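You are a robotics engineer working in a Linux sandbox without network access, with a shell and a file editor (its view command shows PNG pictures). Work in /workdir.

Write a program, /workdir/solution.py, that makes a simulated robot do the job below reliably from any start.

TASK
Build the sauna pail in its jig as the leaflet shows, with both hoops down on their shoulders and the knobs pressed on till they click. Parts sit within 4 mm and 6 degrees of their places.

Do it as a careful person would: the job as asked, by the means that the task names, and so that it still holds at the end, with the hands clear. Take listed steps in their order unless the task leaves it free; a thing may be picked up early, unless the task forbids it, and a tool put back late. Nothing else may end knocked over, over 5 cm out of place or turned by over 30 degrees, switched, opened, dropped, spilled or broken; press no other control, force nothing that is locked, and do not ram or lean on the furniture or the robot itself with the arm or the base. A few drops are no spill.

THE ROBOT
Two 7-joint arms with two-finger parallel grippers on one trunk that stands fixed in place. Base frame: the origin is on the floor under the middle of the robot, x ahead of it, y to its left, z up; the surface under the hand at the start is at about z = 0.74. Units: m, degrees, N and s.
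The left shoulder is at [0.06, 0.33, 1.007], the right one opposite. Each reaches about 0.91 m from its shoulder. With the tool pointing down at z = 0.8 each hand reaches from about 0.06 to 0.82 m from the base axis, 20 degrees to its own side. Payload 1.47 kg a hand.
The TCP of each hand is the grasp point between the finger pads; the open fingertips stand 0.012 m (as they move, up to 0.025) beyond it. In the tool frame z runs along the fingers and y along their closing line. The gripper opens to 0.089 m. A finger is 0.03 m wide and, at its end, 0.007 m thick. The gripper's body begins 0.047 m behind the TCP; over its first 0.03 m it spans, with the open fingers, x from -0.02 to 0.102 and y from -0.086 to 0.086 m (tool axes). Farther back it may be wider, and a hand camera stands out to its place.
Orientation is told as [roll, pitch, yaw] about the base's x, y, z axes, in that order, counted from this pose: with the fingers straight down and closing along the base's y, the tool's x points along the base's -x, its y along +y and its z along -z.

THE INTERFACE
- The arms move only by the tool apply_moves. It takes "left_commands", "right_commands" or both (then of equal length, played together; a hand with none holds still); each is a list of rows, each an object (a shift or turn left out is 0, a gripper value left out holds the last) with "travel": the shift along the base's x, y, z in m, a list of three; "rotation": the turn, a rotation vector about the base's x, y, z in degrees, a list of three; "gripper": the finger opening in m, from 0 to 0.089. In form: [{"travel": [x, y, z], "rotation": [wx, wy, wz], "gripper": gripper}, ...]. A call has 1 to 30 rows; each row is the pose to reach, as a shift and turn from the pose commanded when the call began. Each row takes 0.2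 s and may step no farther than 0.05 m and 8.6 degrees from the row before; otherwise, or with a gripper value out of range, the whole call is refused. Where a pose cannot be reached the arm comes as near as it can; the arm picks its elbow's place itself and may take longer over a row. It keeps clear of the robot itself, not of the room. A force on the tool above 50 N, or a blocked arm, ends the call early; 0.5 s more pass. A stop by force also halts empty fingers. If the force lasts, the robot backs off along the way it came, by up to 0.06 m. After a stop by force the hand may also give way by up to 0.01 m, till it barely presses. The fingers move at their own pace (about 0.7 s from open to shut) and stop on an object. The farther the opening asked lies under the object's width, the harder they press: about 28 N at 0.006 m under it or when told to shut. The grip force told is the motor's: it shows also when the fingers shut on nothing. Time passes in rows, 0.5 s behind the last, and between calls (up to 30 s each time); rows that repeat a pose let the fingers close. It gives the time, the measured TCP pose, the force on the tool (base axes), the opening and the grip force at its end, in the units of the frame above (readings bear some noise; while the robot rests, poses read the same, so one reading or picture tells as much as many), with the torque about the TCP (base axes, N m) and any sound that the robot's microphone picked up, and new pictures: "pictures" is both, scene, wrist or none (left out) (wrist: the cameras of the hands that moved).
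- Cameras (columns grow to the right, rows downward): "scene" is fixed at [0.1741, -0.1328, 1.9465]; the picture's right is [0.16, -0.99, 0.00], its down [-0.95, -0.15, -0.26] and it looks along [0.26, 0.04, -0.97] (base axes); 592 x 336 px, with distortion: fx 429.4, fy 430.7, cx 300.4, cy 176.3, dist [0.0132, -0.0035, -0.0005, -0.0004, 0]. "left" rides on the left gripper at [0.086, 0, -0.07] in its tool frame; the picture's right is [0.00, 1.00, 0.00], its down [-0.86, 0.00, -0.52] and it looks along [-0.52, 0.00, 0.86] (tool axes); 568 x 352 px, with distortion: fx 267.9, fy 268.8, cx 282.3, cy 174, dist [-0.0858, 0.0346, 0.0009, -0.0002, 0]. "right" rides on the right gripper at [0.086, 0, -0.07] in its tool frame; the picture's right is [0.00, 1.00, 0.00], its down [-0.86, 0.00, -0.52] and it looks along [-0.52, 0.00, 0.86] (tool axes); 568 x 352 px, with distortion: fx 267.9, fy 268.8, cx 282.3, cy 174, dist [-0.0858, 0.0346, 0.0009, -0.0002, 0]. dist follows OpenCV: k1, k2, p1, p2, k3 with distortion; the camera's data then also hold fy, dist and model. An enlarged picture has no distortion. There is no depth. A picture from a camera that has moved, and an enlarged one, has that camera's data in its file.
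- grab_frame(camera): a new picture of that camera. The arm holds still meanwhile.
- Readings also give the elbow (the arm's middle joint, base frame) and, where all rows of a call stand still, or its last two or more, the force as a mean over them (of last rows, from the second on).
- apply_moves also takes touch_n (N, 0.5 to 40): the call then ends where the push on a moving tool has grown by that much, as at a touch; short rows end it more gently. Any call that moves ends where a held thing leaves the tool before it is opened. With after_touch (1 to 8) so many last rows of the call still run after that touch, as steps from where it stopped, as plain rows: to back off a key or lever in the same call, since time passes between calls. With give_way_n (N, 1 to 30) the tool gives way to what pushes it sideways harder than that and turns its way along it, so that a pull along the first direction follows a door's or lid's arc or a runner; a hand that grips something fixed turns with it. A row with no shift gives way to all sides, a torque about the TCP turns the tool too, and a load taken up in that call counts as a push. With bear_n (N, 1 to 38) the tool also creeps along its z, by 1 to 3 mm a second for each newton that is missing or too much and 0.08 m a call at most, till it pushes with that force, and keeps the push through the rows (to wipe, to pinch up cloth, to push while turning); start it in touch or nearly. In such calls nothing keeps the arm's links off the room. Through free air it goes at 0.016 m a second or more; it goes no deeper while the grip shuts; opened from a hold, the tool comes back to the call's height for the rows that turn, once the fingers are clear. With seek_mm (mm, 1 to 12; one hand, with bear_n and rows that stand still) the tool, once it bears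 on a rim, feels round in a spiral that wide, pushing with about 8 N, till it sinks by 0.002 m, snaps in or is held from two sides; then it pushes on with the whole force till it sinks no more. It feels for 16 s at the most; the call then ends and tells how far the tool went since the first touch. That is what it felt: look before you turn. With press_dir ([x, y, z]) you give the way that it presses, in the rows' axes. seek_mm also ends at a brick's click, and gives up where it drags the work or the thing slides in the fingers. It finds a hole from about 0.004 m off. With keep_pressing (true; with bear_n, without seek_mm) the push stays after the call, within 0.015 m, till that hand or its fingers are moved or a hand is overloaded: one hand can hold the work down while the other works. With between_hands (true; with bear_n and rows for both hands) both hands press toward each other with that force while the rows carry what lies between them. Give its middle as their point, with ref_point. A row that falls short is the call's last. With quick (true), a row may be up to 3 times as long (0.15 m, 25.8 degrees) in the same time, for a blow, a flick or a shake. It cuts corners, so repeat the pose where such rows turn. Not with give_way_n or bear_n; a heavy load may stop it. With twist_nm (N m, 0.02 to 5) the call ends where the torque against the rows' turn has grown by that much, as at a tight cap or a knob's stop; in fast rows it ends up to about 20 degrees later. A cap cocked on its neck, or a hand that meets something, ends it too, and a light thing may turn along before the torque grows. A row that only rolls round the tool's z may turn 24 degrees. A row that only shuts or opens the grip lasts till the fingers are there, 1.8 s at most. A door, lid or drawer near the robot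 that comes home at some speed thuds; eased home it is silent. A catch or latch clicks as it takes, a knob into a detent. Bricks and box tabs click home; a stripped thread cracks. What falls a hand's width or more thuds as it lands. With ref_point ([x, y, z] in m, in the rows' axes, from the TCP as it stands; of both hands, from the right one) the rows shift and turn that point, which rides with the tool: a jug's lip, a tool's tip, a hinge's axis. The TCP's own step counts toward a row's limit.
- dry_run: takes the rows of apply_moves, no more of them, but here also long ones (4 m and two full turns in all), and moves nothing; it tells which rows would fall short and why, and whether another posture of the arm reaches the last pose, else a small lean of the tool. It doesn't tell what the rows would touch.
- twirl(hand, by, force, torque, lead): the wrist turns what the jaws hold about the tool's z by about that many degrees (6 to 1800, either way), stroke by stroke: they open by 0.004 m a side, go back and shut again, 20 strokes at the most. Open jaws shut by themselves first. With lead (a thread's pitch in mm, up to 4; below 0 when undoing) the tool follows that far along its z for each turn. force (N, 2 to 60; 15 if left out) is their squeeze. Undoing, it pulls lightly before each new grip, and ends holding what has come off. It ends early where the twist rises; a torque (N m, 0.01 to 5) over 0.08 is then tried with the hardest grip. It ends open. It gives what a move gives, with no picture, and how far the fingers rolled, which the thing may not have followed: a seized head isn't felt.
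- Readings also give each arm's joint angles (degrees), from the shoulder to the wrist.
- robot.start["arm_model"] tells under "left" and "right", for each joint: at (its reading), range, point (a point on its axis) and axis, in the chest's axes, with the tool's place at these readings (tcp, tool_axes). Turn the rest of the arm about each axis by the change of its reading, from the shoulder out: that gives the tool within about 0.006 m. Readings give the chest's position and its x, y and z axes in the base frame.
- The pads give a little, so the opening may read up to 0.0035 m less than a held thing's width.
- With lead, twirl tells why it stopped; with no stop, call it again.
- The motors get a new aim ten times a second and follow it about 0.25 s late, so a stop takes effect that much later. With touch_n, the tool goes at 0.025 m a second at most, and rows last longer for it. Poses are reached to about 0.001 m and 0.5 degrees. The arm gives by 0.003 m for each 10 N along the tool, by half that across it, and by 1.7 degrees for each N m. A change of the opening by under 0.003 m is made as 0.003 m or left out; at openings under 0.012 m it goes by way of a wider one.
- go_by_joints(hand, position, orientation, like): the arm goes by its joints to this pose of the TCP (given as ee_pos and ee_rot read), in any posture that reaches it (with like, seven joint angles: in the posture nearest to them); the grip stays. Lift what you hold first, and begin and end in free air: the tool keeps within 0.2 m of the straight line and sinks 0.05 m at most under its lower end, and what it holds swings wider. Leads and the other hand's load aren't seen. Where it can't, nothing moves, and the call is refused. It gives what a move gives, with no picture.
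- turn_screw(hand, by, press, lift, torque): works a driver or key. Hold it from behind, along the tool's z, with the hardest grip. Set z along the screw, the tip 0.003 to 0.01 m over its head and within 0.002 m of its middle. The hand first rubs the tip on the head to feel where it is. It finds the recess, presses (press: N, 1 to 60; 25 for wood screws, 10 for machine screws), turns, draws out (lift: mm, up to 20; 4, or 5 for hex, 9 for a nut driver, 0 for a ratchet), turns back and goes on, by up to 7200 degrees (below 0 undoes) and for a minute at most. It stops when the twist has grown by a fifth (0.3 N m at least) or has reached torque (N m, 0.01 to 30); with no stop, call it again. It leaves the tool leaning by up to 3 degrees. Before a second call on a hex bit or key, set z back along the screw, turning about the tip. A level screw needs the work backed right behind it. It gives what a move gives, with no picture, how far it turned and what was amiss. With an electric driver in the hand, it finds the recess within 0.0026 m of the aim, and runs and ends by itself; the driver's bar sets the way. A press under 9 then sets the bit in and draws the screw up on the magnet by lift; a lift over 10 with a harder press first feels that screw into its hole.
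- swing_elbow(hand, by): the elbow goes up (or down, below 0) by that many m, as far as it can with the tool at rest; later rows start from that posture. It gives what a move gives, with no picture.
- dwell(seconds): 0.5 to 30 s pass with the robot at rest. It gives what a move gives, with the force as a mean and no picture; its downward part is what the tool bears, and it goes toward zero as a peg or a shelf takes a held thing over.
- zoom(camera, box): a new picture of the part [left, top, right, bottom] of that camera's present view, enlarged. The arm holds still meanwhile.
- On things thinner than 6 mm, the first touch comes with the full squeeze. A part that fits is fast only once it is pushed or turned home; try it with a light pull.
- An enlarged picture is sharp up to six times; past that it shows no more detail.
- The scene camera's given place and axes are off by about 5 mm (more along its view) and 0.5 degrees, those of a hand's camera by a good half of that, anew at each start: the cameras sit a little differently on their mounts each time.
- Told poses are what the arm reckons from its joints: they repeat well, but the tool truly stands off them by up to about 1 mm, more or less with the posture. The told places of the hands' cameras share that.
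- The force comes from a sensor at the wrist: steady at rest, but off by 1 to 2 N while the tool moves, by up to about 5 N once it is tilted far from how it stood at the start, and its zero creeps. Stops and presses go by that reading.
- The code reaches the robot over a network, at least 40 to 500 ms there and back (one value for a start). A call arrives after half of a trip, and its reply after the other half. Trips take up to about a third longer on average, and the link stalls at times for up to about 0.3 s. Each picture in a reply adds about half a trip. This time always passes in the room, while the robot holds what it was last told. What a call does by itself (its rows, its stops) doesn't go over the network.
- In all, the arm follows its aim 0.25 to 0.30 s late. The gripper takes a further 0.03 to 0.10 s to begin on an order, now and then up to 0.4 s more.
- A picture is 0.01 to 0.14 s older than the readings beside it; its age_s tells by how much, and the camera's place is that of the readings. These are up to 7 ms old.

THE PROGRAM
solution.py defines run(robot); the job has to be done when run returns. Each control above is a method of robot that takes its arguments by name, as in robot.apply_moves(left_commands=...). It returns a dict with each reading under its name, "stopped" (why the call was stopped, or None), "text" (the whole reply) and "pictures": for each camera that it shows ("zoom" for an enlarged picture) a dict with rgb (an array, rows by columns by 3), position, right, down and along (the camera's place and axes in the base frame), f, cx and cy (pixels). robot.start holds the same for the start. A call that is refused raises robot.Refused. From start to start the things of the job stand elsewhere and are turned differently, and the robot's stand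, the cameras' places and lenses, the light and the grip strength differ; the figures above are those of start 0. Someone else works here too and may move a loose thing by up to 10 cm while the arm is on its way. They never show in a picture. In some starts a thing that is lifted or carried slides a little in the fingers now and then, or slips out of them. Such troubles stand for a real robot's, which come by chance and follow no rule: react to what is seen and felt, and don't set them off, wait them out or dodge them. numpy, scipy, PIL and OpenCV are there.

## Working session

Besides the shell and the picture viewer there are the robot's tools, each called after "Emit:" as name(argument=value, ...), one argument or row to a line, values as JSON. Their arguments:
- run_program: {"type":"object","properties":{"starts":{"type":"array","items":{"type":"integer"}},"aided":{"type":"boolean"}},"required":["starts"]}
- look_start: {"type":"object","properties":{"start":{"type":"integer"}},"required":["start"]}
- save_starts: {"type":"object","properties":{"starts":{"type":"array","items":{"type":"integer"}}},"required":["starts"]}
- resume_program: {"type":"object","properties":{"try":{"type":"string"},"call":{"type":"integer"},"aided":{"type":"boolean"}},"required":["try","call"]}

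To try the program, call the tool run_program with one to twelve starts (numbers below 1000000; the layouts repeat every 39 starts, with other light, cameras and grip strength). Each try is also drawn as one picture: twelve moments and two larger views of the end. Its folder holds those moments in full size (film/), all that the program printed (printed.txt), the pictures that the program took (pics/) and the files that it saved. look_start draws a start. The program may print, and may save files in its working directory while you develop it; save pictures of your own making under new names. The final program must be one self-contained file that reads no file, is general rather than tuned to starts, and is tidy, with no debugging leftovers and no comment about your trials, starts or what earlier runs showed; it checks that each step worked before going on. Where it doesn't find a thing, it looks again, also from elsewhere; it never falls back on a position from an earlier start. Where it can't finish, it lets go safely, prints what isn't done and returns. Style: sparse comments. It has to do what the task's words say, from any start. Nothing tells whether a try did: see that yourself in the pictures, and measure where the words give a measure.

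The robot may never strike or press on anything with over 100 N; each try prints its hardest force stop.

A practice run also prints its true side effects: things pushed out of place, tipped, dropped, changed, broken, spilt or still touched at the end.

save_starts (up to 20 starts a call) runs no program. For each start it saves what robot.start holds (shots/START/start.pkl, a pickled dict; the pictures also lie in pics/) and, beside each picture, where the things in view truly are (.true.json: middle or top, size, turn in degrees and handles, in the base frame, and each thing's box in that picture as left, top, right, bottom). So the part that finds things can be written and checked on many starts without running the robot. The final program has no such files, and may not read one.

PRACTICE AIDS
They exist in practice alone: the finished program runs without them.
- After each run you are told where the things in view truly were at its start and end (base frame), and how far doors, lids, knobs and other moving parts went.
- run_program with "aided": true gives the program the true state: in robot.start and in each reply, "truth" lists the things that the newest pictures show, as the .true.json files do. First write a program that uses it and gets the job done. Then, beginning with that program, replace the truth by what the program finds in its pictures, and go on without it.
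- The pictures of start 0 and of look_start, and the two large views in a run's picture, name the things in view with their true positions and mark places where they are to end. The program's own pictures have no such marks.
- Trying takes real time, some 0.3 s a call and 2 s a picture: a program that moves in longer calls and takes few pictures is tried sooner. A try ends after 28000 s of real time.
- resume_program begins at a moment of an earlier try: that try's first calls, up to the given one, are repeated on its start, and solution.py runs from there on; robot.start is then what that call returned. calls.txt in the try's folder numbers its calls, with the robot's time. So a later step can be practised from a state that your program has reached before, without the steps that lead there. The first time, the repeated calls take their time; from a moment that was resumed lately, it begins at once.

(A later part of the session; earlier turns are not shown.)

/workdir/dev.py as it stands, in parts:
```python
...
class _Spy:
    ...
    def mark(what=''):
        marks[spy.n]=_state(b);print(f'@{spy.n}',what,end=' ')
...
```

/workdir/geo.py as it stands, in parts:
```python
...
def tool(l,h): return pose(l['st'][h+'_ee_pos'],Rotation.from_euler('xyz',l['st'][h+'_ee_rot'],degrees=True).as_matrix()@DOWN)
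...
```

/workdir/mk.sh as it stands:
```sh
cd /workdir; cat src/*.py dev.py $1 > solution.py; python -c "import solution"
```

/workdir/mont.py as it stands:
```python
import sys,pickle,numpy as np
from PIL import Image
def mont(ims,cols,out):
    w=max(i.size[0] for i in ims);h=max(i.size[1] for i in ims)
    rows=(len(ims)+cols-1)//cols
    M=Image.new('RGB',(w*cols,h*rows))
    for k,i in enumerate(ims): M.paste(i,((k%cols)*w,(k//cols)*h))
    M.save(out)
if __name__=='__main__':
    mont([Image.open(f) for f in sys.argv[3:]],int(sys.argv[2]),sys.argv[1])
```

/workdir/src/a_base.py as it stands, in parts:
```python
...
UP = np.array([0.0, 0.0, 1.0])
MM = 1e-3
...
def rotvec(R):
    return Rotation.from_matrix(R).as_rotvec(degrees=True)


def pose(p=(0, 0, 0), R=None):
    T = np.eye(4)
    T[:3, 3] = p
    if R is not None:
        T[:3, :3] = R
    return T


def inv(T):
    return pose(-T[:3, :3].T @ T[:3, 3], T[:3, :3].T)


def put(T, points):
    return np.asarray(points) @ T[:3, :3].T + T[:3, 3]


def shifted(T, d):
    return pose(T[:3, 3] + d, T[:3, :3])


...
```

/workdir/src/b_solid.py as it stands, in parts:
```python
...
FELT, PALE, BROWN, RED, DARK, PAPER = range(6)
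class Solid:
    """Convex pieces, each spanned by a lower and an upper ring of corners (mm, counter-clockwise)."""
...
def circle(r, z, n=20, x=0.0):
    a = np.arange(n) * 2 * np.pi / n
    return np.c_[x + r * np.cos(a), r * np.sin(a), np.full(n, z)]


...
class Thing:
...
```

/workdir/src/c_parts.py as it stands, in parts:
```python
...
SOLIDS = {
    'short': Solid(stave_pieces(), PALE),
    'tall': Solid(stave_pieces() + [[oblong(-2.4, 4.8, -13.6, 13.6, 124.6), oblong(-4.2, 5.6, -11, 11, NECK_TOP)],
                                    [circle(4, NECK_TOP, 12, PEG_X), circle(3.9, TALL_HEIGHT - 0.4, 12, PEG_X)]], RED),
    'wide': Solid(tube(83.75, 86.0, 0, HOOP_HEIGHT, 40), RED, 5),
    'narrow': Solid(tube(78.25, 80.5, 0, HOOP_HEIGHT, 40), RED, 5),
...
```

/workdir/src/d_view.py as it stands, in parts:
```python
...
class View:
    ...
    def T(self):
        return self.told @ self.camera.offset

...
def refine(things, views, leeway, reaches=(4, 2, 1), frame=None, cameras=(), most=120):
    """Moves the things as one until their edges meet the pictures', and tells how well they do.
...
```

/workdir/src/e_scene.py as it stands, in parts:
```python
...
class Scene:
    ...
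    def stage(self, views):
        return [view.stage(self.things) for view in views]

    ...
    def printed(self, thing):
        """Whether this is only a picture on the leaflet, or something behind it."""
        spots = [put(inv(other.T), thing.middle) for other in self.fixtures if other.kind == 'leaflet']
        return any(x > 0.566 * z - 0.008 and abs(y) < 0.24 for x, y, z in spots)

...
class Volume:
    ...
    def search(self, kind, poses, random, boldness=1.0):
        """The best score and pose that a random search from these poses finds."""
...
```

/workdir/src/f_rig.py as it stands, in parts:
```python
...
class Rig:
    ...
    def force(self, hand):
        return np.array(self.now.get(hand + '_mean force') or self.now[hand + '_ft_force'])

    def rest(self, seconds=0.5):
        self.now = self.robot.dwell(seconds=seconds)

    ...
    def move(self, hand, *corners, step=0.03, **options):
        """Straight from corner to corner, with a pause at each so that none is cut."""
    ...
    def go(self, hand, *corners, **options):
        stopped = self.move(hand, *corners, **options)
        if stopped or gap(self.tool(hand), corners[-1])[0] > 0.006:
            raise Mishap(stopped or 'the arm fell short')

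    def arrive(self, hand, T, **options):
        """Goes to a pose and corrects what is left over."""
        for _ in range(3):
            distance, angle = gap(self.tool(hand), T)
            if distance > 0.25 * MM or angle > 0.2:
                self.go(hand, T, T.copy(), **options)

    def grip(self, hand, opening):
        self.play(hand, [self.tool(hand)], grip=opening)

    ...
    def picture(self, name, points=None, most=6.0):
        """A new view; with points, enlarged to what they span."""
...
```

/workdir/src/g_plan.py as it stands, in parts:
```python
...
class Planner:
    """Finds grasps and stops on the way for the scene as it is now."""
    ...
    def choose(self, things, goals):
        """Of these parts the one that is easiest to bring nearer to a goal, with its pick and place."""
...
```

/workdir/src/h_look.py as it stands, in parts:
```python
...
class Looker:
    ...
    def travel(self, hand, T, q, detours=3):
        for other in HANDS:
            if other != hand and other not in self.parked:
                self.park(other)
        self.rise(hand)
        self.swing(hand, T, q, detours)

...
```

View /workdir/v/a.png

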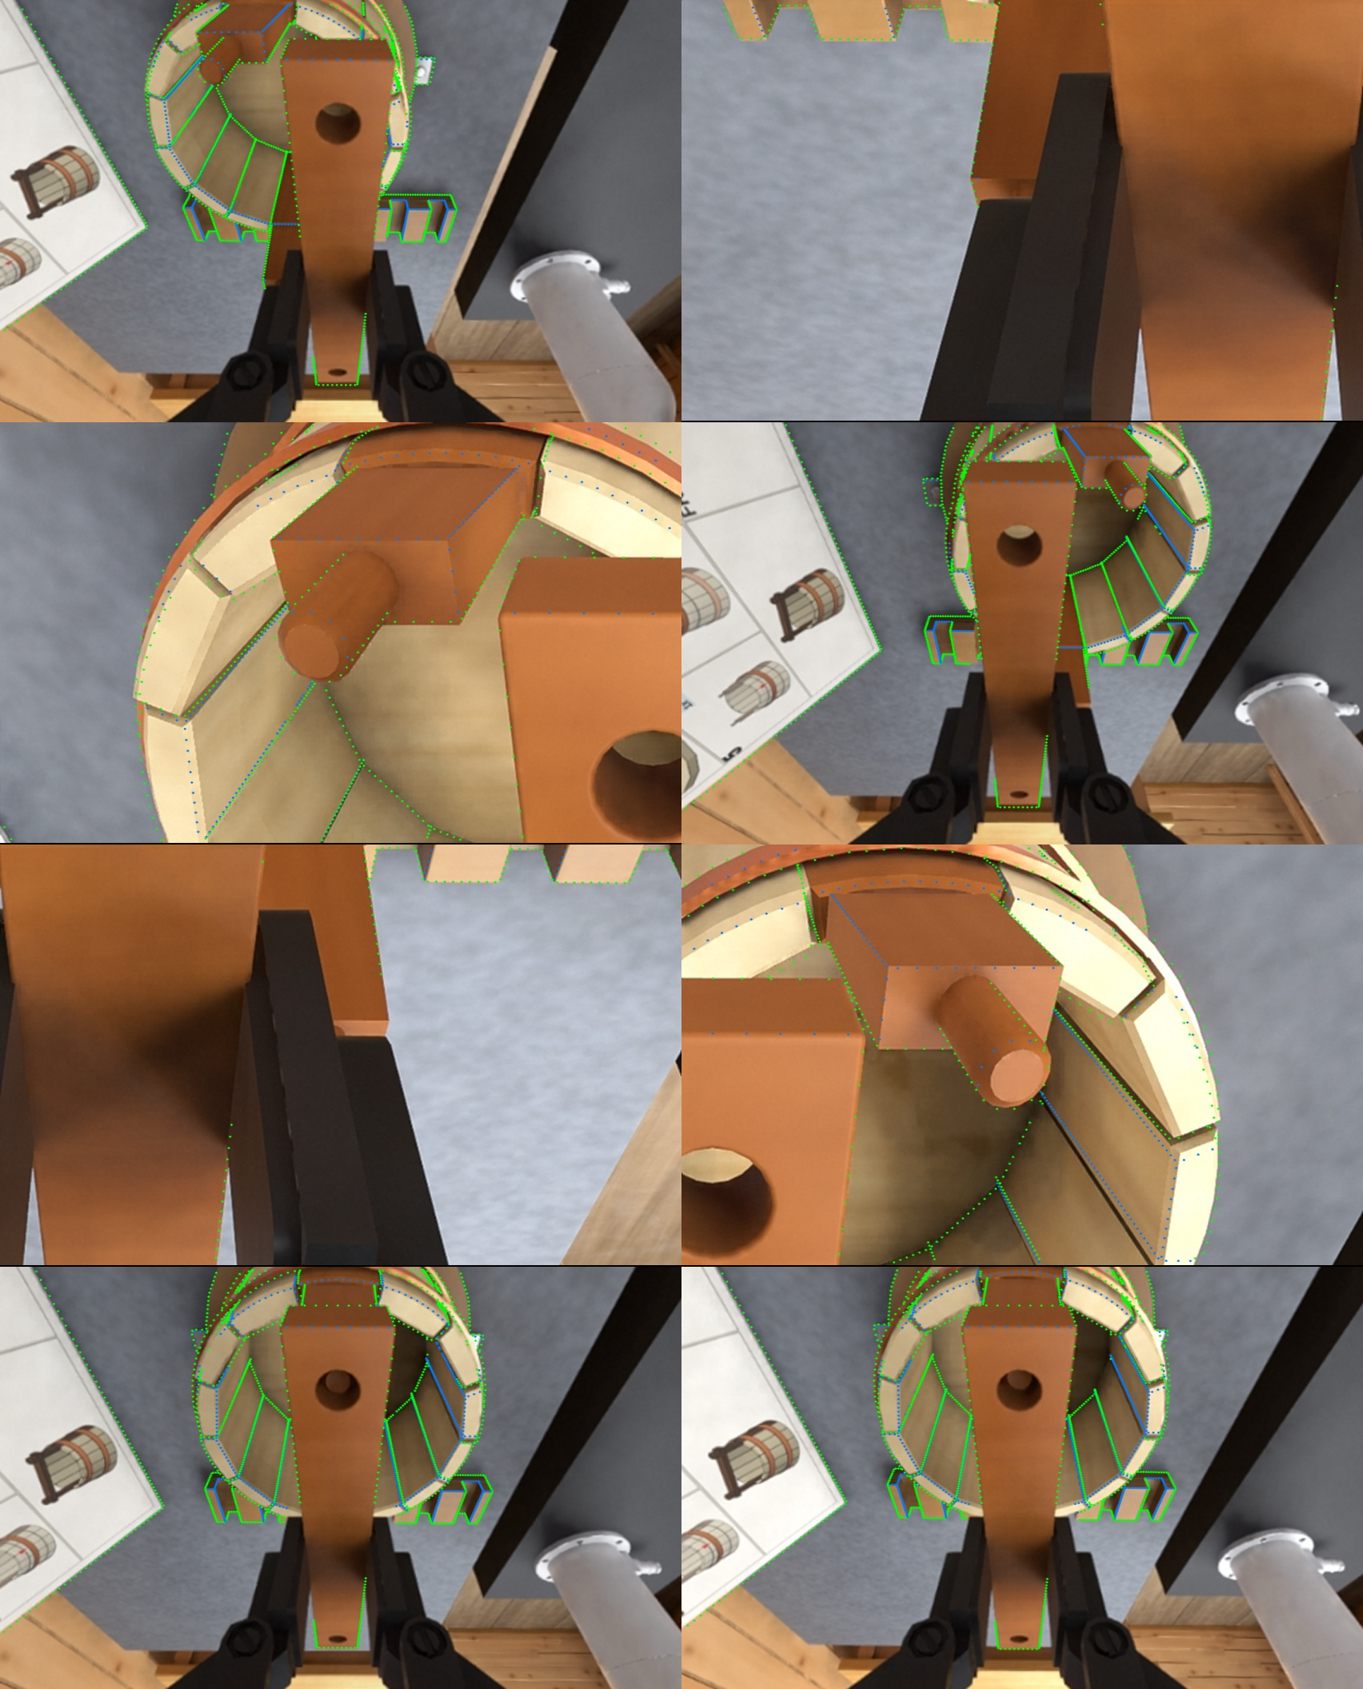

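```bash
cd /workdir && cat > x1.py <<'E'

RESUME=('016_start3',670)
NECK=Solid([p/MM for p in SOLIDS['tall'].pieces[5:]],RED,2)
def brief(rig,hand):
    return [x for x in rig.now['text'].split('\n') if not x.startswith(('left_','right_','chest','clock'))]
def MAIN(b):
    rig,scene=b.rig,b.scene
    hand='left'
    goal=np.array([[-0.011864457292891024, -0.9999296148365815, 5.0905423408677764e-06, 0.4308882953369789], [0.9999296148488521, -0.011864457286765174, 1.2318930532703358e-06, 0.019742492930552028], [-1.1714098241061413e-06, 5.104799784795757e-06, 0.9999999999862844, 0.9250000074357608], [0.0, 0.0, 0.0, 1.0]])
    tool_for=lambda z,x=0,y=0: goal@pose([x,y,z])@inv(b.held.T)
    rig.arrive(hand,tool_for(0.028),step=0.005)
    s=rig.move(hand,tool_for(-0.003),step=0.0012,touch_n=3)
    at=inv(goal)@rig.tool(hand)@b.held.T
    print(bool(s),(at[:3,3]/MM).round(1),rotvec(at[:3,:3]).round(1),rig.force(hand),brief(rig,hand))
    rig.grip(hand,0.036);b.held=None
    scene.built.append(Thing('bar',goal))
    rig.go(hand,rig.tool(hand)@pose(-0.05*UP),step=0.01)
    b.mark('bar done')
    kind='knob'
    choice=Planner(rig.arm,scene).choose([t for t in scene.loose if t.kind==kind],[goal@pose([x,0,0.014]) for x in (0.0694,-0.0694)])
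    stops,thing,pick,visit=choice
    print(kind,stops,pick.hand,pick.cost,visit.cost,thing.T[:3,3],visit.grasp.T.round(3))
    b.pick(thing,pick)
    hand,goal=visit.hand,visit.spot
    corners,q=visit.loaded
    b.travel(hand,corners[-1],q)
    rig.go(hand,corners[2],tool_for(0.035));rig.rest()
    view=rig.picture(hand,put(goal,np.r_[circle(30,-10,8),circle(30,55,8)]*MM))
    part=Thing(kind,view.tool@b.held.T)
    view.stage(scene.things+[part])
    ql=refine([part],[view],(2,0.5,1,1,3,1),(3,2,1),view.tool@pose(0.02*UP),most=300)
    d=inv(view.tool)@part.T@inv(b.held.T)
    print(' held',ql,((inv(view.tool)@part.T)[:3,3]-b.held.T[:3,3]).round(4)/MM,rotvec(d[:3,:3]).round(1))
    b.held.T=inv(view.tool)@part.T
    b.note('knob',view)
    b.mark('knob hover');print(goal.tolist())
    rig.arrive(hand,tool_for(0.014),step=0.005)
    for n in (3,6,10,15,20,25,30,35):
        s=rig.move(hand,tool_for(-0.012),step=0.001,touch_n=3 if n==3 else 5)
        at=inv(goal)@rig.tool(hand)@b.held.T
        print(n,bool(s),(at[:3,3]/MM).round(1),rig.force(hand),brief(rig,hand))
        if 'click' in rig.now['text']: break
    print([k for k in rig.now])
    rig.rest()
    b.note('knob',rig.picture(hand,put(goal,np.r_[circle(30,-10,8),circle(30,25,8)]*MM)).stage(scene.things+[Thing('knob',goal)]))
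E
sh mk.sh x1.py
```

```text
(no output)
```

Emit:
resume_program(
  try="016_start3",
  call=670,
)

```text
start 3: the program ran to its end; ended at 1087 s after 40 calls; force stops 0; side effects: pail knob is still touched; picture: runs/017_start3/film.png
truly, at the start (base frame, m): tall brown stave middle [0.236, -0.203, 0.839], turned -139.0 degrees; short pale stave middle [0.617, -0.198, 0.802], turned 170.0 degrees; short pale stave middle [0.451, -0.102, 0.802], turned -177.0 degrees; short pale stave middle [0.603, -0.08, 0.802], turned 132.0 degrees; short pale stave middle [0.313, -0.042, 0.802], turned -53.0 degrees; short pale stave middle [0.556, 0.059, 0.802], turned 20.0 degrees; short pale stave middle [0.568, -0.003, 0.802], turned -134.0 degrees; tall brown stave middle [0.282, 0.053, 0.839], turned 126.0 degrees; short pale stave middle [0.424, 0.245, 0.802], turned 118.0 degrees; short pale stave middle [0.232, 0.236, 0.802], turned -169.0 degrees; short pale stave middle [0.236, -0.009, 0.802], turned -145.0 degrees; short pale stave middle [0.519, 0.116, 0.802], turned 102.0 degrees; short pale stave middle [0.328, 0.476, 0.802], turned -83.0 degrees; short pale stave middle [0.242, 0.364, 0.802], turned 102.0 degrees; wide copper hoop middle [0.507, 0.438, 0.748], turned 51.0 degrees; narrow copper hoop middle [0.418, -0.346, 0.748], turned 52.0 degrees
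truly, at the end (base frame, m): tall brown stave middle [0.432, -0.055, 0.85], turned -90.0 degrees; short pale stave middle [0.503, 0.037, 0.812], turned 13.0 degrees; short pale stave middle [0.398, 0.088, 0.812], turned 115.0 degrees; short pale stave middle [0.49, -0.027, 0.813], turned -38.0 degrees; short pale stave middle [0.399, -0.049, 0.812], turned -115.0 degrees; short pale stave middle [0.372, 0.068, 0.812], turned 141.0 degrees; short pale stave middle [0.464, -0.048, 0.812], turned -63.0 degrees; tall brown stave middle [0.431, 0.096, 0.85], turned 90.0 degrees; short pale stave middle [0.503, 0.004, 0.813], turned -13.0 degrees; short pale stave middle [0.357, 0.038, 0.812], turned 167.0 degrees; short pale stave middle [0.463, 0.088, 0.813], turned 64.0 degrees; short pale stave middle [0.488, 0.067, 0.812], turned 39.0 degrees; short pale stave middle [0.371, -0.028, 0.813], turned -142.0 degrees; short pale stave middle [0.356, 0.004, 0.812], turned -167.0 degrees; wide copper hoop middle [0.43, 0.019, 0.789], turned 120.0 degrees; narrow copper hoop middle [0.431, 0.02, 0.854], turned -25.0 degrees
 the tool changed by as much as was asked; the commanded pose now lies on the row's line, as far along as the tool got"]
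6 True [-0.6 -0.7  1.6] [-0.2  0.7  1.1] ["left joints allow a turn about the tool's z of: [120.0, -230.0]", "stopped in row 6 (left hand): the force on the tool changed by as much as was asked; the commanded pose now lies on the row's line, as far along as the tool got"]
10 True [-0.9 -0.5  1.6] [0.1 0.8 0.9] ["left joints allow a turn about the tool's z of: [120.0, -230.0]", "stopped in row 6 (left hand): the force on the tool changed by as much as was asked; the commanded pose now lies on the row's line, as far along as the tool got"]
15 True [-0.4 -0.6  1.5] [0.  0.8 0.7] ["left joints allow a turn about the tool's z of: [120.0, -230.0]", "stopped in row 6 (left hand): the force on the tool changed by as much as was asked; the commanded pose now lies on the row's line, as far along as the tool got"]
20 True [-1.  -0.3  1.4] [-0.1  0.7  1.4] ["left joints allow a turn about the tool's z of: [120.0, -230.0]", "stopped in row 5 (left hand): the force on the tool changed by as much as was asked; the commanded pose now lies on the row's line, as far along as the tool got"]
25 True [-0.  -0.5  1.6] [-0.1  0.8  1. ] ["left joints allow a turn about the tool's z of: [120.0, -230.0]", "stopped in row 6 (left hand): the force on the tool changed by as much as was asked; the commanded pose now lies on the row's line, as far along as the tool got"]
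30 True [ 0.  -0.5  1.7] [-0.1  0.5  1. ] ["left joints allow a turn about the tool's z of: [120.0, -230.0]", "stopped in row 6 (left hand): the force on the tool changed by as much as was asked; the commanded pose now lies on the row's line, as far along as the tool got"]
35 True [-0.1 -0.7  1.6] [-0.3  0.5  1.1] ["left joints allow a turn about the tool's z of: [120.0, -230.0]", "stopped in row 6 (left hand): the force on the tool changed by as much as was asked; the commanded pose now lies on the row's line, as far along as the tool got"]
['stopped', 'text', 'clock', 'left_ee_pos', 'left_ee_rot', 'left_ft_force', 'left_wrist_torque', 'left_grip_width', 'left_finger_force', 'left_joint angles', 'left_elbow', 'right_ee_pos', 'right_ee_rot', 'right_ft_force', 'right_wrist_torque', 'right_grip_width', 'right_finger_force', 'right_joint angles', 'right_elbow', "left joints allow a turn about the tool's z of", 'chest position', 'chest axes', 'stopped in row 6 (left hand)', 'pictures']
clock 1086.7 cpu 2
```

```bash
cd /workdir && python mont.py v/a.png 2 runs/017_start3/n00[1-8]*.jpg
```

```text
(no output)
```

View /workdir/v/a.png

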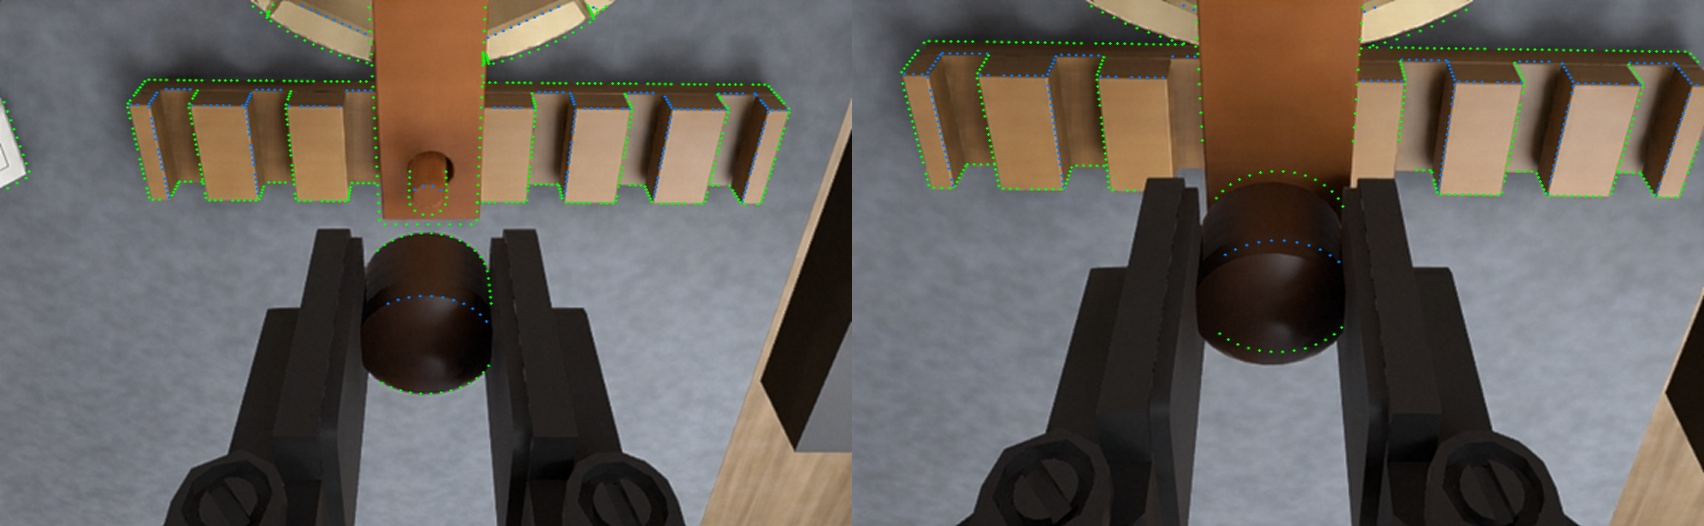

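```bash
cd /workdir && cut -c1-330 runs/017_start3/printed.txt | head -12; python - <<'E'
import re
t=open('/workdir/runs/017_start3/printed.txt').read()
m=re.search(r'@(\d+) knob hover (\[\[.*\]\])',t)
open('/workdir/x1.py','w').write(f'''
RESUME=('017_start3',{m[1]})
def brief(rig,hand):
    return [x[:150] for x in rig.now['text'].split('\\n') if not x.startswith(('left','right','chest','clock'))]
def MAIN(b):
    rig,scene=b.rig,b.scene
    hand='left'
    goal=np.array({m[2]})
    tool_for=lambda z,x=0,y=0: goal@pose([x,y,z])@inv(b.held.T)
    rig.arrive(hand,tool_for(0.014),step=0.005)
    for n in (3,10,16,22,28,34,39):
        s=rig.move(hand,tool_for(-0.016),step=0.001,touch_n=n)
        at=inv(goal)@rig.tool(hand)@b.held.T
        print(n,bool(s),(at[:3,3]/MM).round(1),rig.force(hand),brief(rig,hand))
        if 'click' in rig.now['text']: break
    print([k for k in rig.now])
    rig.rest()
    b.note('knob',rig.picture(hand,put(goal,np.r_[circle(30,-10,8),circle(30,25,8)]*MM)).stage(scene.things+[Thing('knob',goal)]))
    rig.grip(hand,0.036);rig.go(hand,shifted(rig.tool(hand),0.035*UP));rig.rest()
    b.note('knob',rig.picture(hand,put(goal,np.r_[circle(30,-10,8),circle(30,25,8)]*MM)).stage(scene.things+[Thing('knob',goal)]))
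''')
E
sh mk.sh x1.py; grep -o '@[0-9]* knob hover' runs/017_start3/printed.txt
```

```text
True [-0.4  0.2  0.4] [ 0.2 -0.2 -0. ] [0.3 0.8 0.7] ["left joints allow a turn about the tool's z of: [130.0, -220.0]", "stopped in row 26 (left hand): the force on the tool changed by as much as was asked; the commanded pose now lies on the row's line, as far along as the tool got"]
@676 bar done knob 0 left 0.0 2.7431168447833443e-11 [ 0.24300054 -0.06643894  0.74007844] [[-1.     0.     0.     0.   ]
 [ 0.     1.     0.     0.   ]
 [ 0.     0.    -1.     0.027]
 [ 0.     0.     0.     1.   ]]
pick knob left 0.83 [ 0.001   0.0008 -0.0002] (0.0012425010551974703, 0.7619921570523941)
  grip 0.0216 [-0.11  0.65  0.  ] (0.0013022260393773355, 0.3343110909543536)
 held 0.5527466167335758 [ 0.5 -0.1  0.8] [ 0.1 -0.2  0. ]
@697 knob hover [[-0.011864457292891024, -0.9999296148365815, 5.0905423408677764e-06, 0.43006497326844506], [0.9999296148488521, -0.011864457286765174, 1.2318930532703358e-06, 0.08913762544756511], [-1.1714098241061413e-06, 5.104799784795757e-06, 0.9999999999862844, 0.938999926139727], [0.0, 0.0, 0.0, 1.0]]
3 True [-0.6 -0.4  1.5] [-0.2  0.7  0.7] ["left joints allow a turn about the tool's z of: [120.0, -230.0]", "stopped in row 16 (left hand): the force on the tool changed by as much as was asked; the commanded pose now lies on the row's line, as far along as the tool got"]
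6 True [-0.6 -0.7  1.6] [-0.2  0.7  1.1] ["left joints allow a turn about the tool's z of: [120.0, -230.0]", "stopped in row 6 (left hand): the force on the tool changed by as much as was asked; the commanded pose now lies on the row's line, as far along as the tool got"]
10 True [-0.9 -0.5  1.6] [0.1 0.8 0.9] ["left joints allow a turn about the tool's z of: [120.0, -230.0]", "stopped in row 6 (left hand): the force on the tool changed by as much as was asked; the commanded pose now lies on the row's line, as far along as the tool got"]
@697 knob hover
```

Emit:
resume_program(
  try="017_start3",
  call=697,
)

```text
start 3: the program ran to its end; ended at 1097 s after 14 calls; force stops 1, the hardest at 52 N; side effects: none; picture: runs/018_start3/film.png
truly, at the start (base frame, m): tall brown stave middle [0.236, -0.203, 0.839], turned -139.0 degrees; short pale stave middle [0.617, -0.198, 0.802], turned 170.0 degrees; short pale stave middle [0.451, -0.102, 0.802], turned -177.0 degrees; short pale stave middle [0.603, -0.08, 0.802], turned 132.0 degrees; short pale stave middle [0.313, -0.042, 0.802], turned -53.0 degrees; short pale stave middle [0.556, 0.059, 0.802], turned 20.0 degrees; short pale stave middle [0.568, -0.003, 0.802], turned -134.0 degrees; tall brown stave middle [0.282, 0.053, 0.839], turned 126.0 degrees; short pale stave middle [0.424, 0.245, 0.802], turned 118.0 degrees; short pale stave middle [0.232, 0.236, 0.802], turned -169.0 degrees; short pale stave middle [0.236, -0.009, 0.802], turned -145.0 degrees; short pale stave middle [0.519, 0.116, 0.802], turned 102.0 degrees; short pale stave middle [0.328, 0.476, 0.802], turned -83.0 degrees; short pale stave middle [0.242, 0.364, 0.802], turned 102.0 degrees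; wide copper hoop middle [0.507, 0.438, 0.748], turned 51.0 degrees; narrow copper hoop middle [0.418, -0.346, 0.748], turned 52.0 degrees
truly, at the end (base frame, m): tall brown stave middle [0.432, -0.055, 0.85], turned -90.0 degrees; short pale stave middle [0.505, 0.036, 0.812], turned 13.0 degrees; short pale stave middle [0.398, 0.088, 0.812], turned 116.0 degrees; short pale stave middle [0.49, -0.027, 0.812], turned -38.0 degrees; short pale stave middle [0.399, -0.049, 0.812], turned -115.0 degrees; short pale stave middle [0.372, 0.068, 0.813], turned 141.0 degrees; short pale stave middle [0.464, -0.048, 0.812], turned -64.0 degrees; tall brown stave middle [0.433, 0.095, 0.85], turned 90.0 degrees; short pale stave middle [0.504, 0.003, 0.812], turned -13.0 degrees; short pale stave middle [0.357, 0.038, 0.813], turned 167.0 degrees; short pale stave middle [0.465, 0.088, 0.813], turned 64.0 degrees; short pale stave middle [0.49, 0.066, 0.813], turned 39.0 degrees; short pale stave middle [0.371, -0.027, 0.813], turned -142.0 degrees; short pale stave middle [0.357, 0.004, 0.813], turned -167.0 degrees; wide copper hoop middle [0.431, 0.02, 0.789], turned 119.0 degrees; narrow copper hoop middle [0.432, 0.02, 0.854], turned -26.0 degrees
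3 True [-0.4  0.2  1.5] [-0.1  0.6  0.8] ["stopped in row 17 (left hand): the force on the tool changed by as much as was asked; the commanded pose now lies on the row's line, as far along as t"]
10 True [-0.6 -0.4  1.4] [0.  0.8 1. ] ["stopped in row 9 (left hand): the force on the tool changed by as much as was asked; the commanded pose now lies on the row's line, as far along as th"]
16 True [-1.6 -1.1 -1. ] [-0.1  0.6  0.7] ['heard: snap', "stopped in row 15 (left hand): the force on the tool changed by as much as was asked; the commanded pose now lies on the row's line, as far along as t"]
22 False [-2.2 -1.4 -3.1] [-1.3  0.4 19.7] []
28 False [-2.6 -2.2 -3.7] [-3.2  0.  37.3] []
34 True [-2.9 -2.1 -3.7] [-1.3  1.1  2.3] ['stops so far: 1, the hardest at 52 N', 'stopped in row 11 (left hand): the force on the tool passed its limit at 52 N (the readings are from after the stop); the commanded pose is now the me']
39 False [-2.6 -3.2 -3.9] [-2.8  0.2 20. ] ['stops so far: 1, the hardest at 52 N']
['stopped', 'text', 'clock', 'left_ee_pos', 'left_ee_rot', 'left_ft_force', 'left_wrist_torque', 'left_grip_width', 'left_finger_force', 'left_joint angles', 'left_elbow', 'right_ee_pos', 'right_ee_rot', 'right_ft_force', 'right_wrist_torque', 'right_grip_width', 'right_finger_force', 'right_joint angles', 'right_elbow', "left joints allow a turn about the tool's z of", 'chest position', 'chest axes', 'stops so far', 'pictures']
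Traceback (most recent call last):
  File "solution.py", line 1707, in run
    try: MAIN(b)
         ~~~~^^^
  File "solution.py", line 1731, in MAIN
    rig.grip(hand,0.036);rig.go(hand,shifted(rig.tool(hand),0.035*UP));rig.rest()
                         ~~~~~~^^^^^^^^^^^^^^^^^^^^^^^^^^^^^^^^^^^^^^^
  File "solution.py", line 1051, in go
    raise Mishap(stopped or 'the arm fell short')
<run_path>.Mishap: the arm fell short

clock: 1096.7
left_ee_pos: [0.4308, 0.0898, 0.9855]
left_ee_rot: [-0.5, 0.4, 90.5]
left_ft_force: [-0.1, 0.5, 0.1]
left_wrist_torque: [-0.07, -0.03, -0.01]
left_grip_width: 0.0365
left_finger_force: 0.0
left_joint angles: [36.3, -6.4, -3.3, 121.1, -0.3, 64.7, -56.4]
left_elbow: [0.0769, 0.3209, 1.3039]
right_ee_pos: [0.2502, -0.5999, 1.1502]
right_ee_rot: [0.0, -0.2, 40.0]
right_ft_force: [1.4, -0.5, -0.3]
right_wrist_torque: [0.08, 0.21, 0.01]
right_grip_width: 0.02
right_finger_force: 0.1
righ
clock 1096.7 cpu 1
```

```bash
cd /workdir && python mont.py v/a.png 2 runs/018_start3/n00[1-8]*.jpg; cat runs/018_start3/printed.txt | cut -c1-300
```

```text
3 True [-0.4  0.2  1.5] [-0.1  0.6  0.8] ["stopped in row 17 (left hand): the force on the tool changed by as much as was asked; the commanded pose now lies on the row's line, as far along as t"]
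10 True [-0.6 -0.4  1.4] [0.  0.8 1. ] ["stopped in row 9 (left hand): the force on the tool changed by as much as was asked; the commanded pose now lies on the row's line, as far along as th"]
16 True [-1.6 -1.1 -1. ] [-0.1  0.6  0.7] ['heard: snap', "stopped in row 15 (left hand): the force on the tool changed by as much as was asked; the commanded pose now lies on the row's line, as far along as t"]
22 False [-2.2 -1.4 -3.1] [-1.3  0.4 19.7] []
28 False [-2.6 -2.2 -3.7] [-3.2  0.  37.3] []
34 True [-2.9 -2.1 -3.7] [-1.3  1.1  2.3] ['stops so far: 1, the hardest at 52 N', 'stopped in row 11 (left hand): the force on the tool passed its limit at 52 N (the readings are from after the stop); the commanded pose is now the me']
39 False [-2.6 -3.2 -3.9] [-2.8  0.2 20. ] ['stops so far: 1, the hardest at 52 N']
['stopped', 'text', 'clock', 'left_ee_pos', 'left_ee_rot', 'left_ft_force', 'left_wrist_torque', 'left_grip_width', 'left_finger_force', 'left_joint angles', 'left_elbow', 'right_ee_pos', 'right_ee_rot', 'right_ft_force', 'right_wrist_torque', 'right_grip_width', 'right_finger_force', 'right_joint a
Traceback (most recent call last):
  File "solution.py", line 1707, in run
    try: MAIN(b)
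         ~~~~^^^
  File "solution.py", line 1731, in MAIN
    rig.grip(hand,0.036);rig.go(hand,shifted(rig.tool(hand),0.035*UP));rig.rest()
                         ~~~~~~^^^^^^^^^^^^^^^^^^^^^^^^^^^^^^^^^^^^^^^
  File "solution.py", line 1051, in go
    raise Mishap(stopped or 'the arm fell short')
<run_path>.Mishap: the arm fell short

clock: 1096.7
left_ee_pos: [0.4308, 0.0898, 0.9855]
left_ee_rot: [-0.5, 0.4, 90.5]
left_ft_force: [-0.1, 0.5, 0.1]
left_wrist_torque: [-0.07, -0.03, -0.01]
left_grip_width: 0.0365
left_finger_force: 0.0
left_joint angles: [36.3, -6.4, -3.3, 121.1, -0.3, 64.7, -56.4]
left_elbow: [0.0769, 0.3209, 1.3039]
right_ee_pos: [0.2502, -0.5999, 1.1502]
right_ee_rot: [0.0, -0.2, 40.0]
right_ft_force: [1.4, -0.5, -0.3]
right_wrist_torque: [0.08, 0.21, 0.01]
right_grip_width: 0.02
right_finger_force: 0.1
righ
clock 1096.7 cpu 1
```

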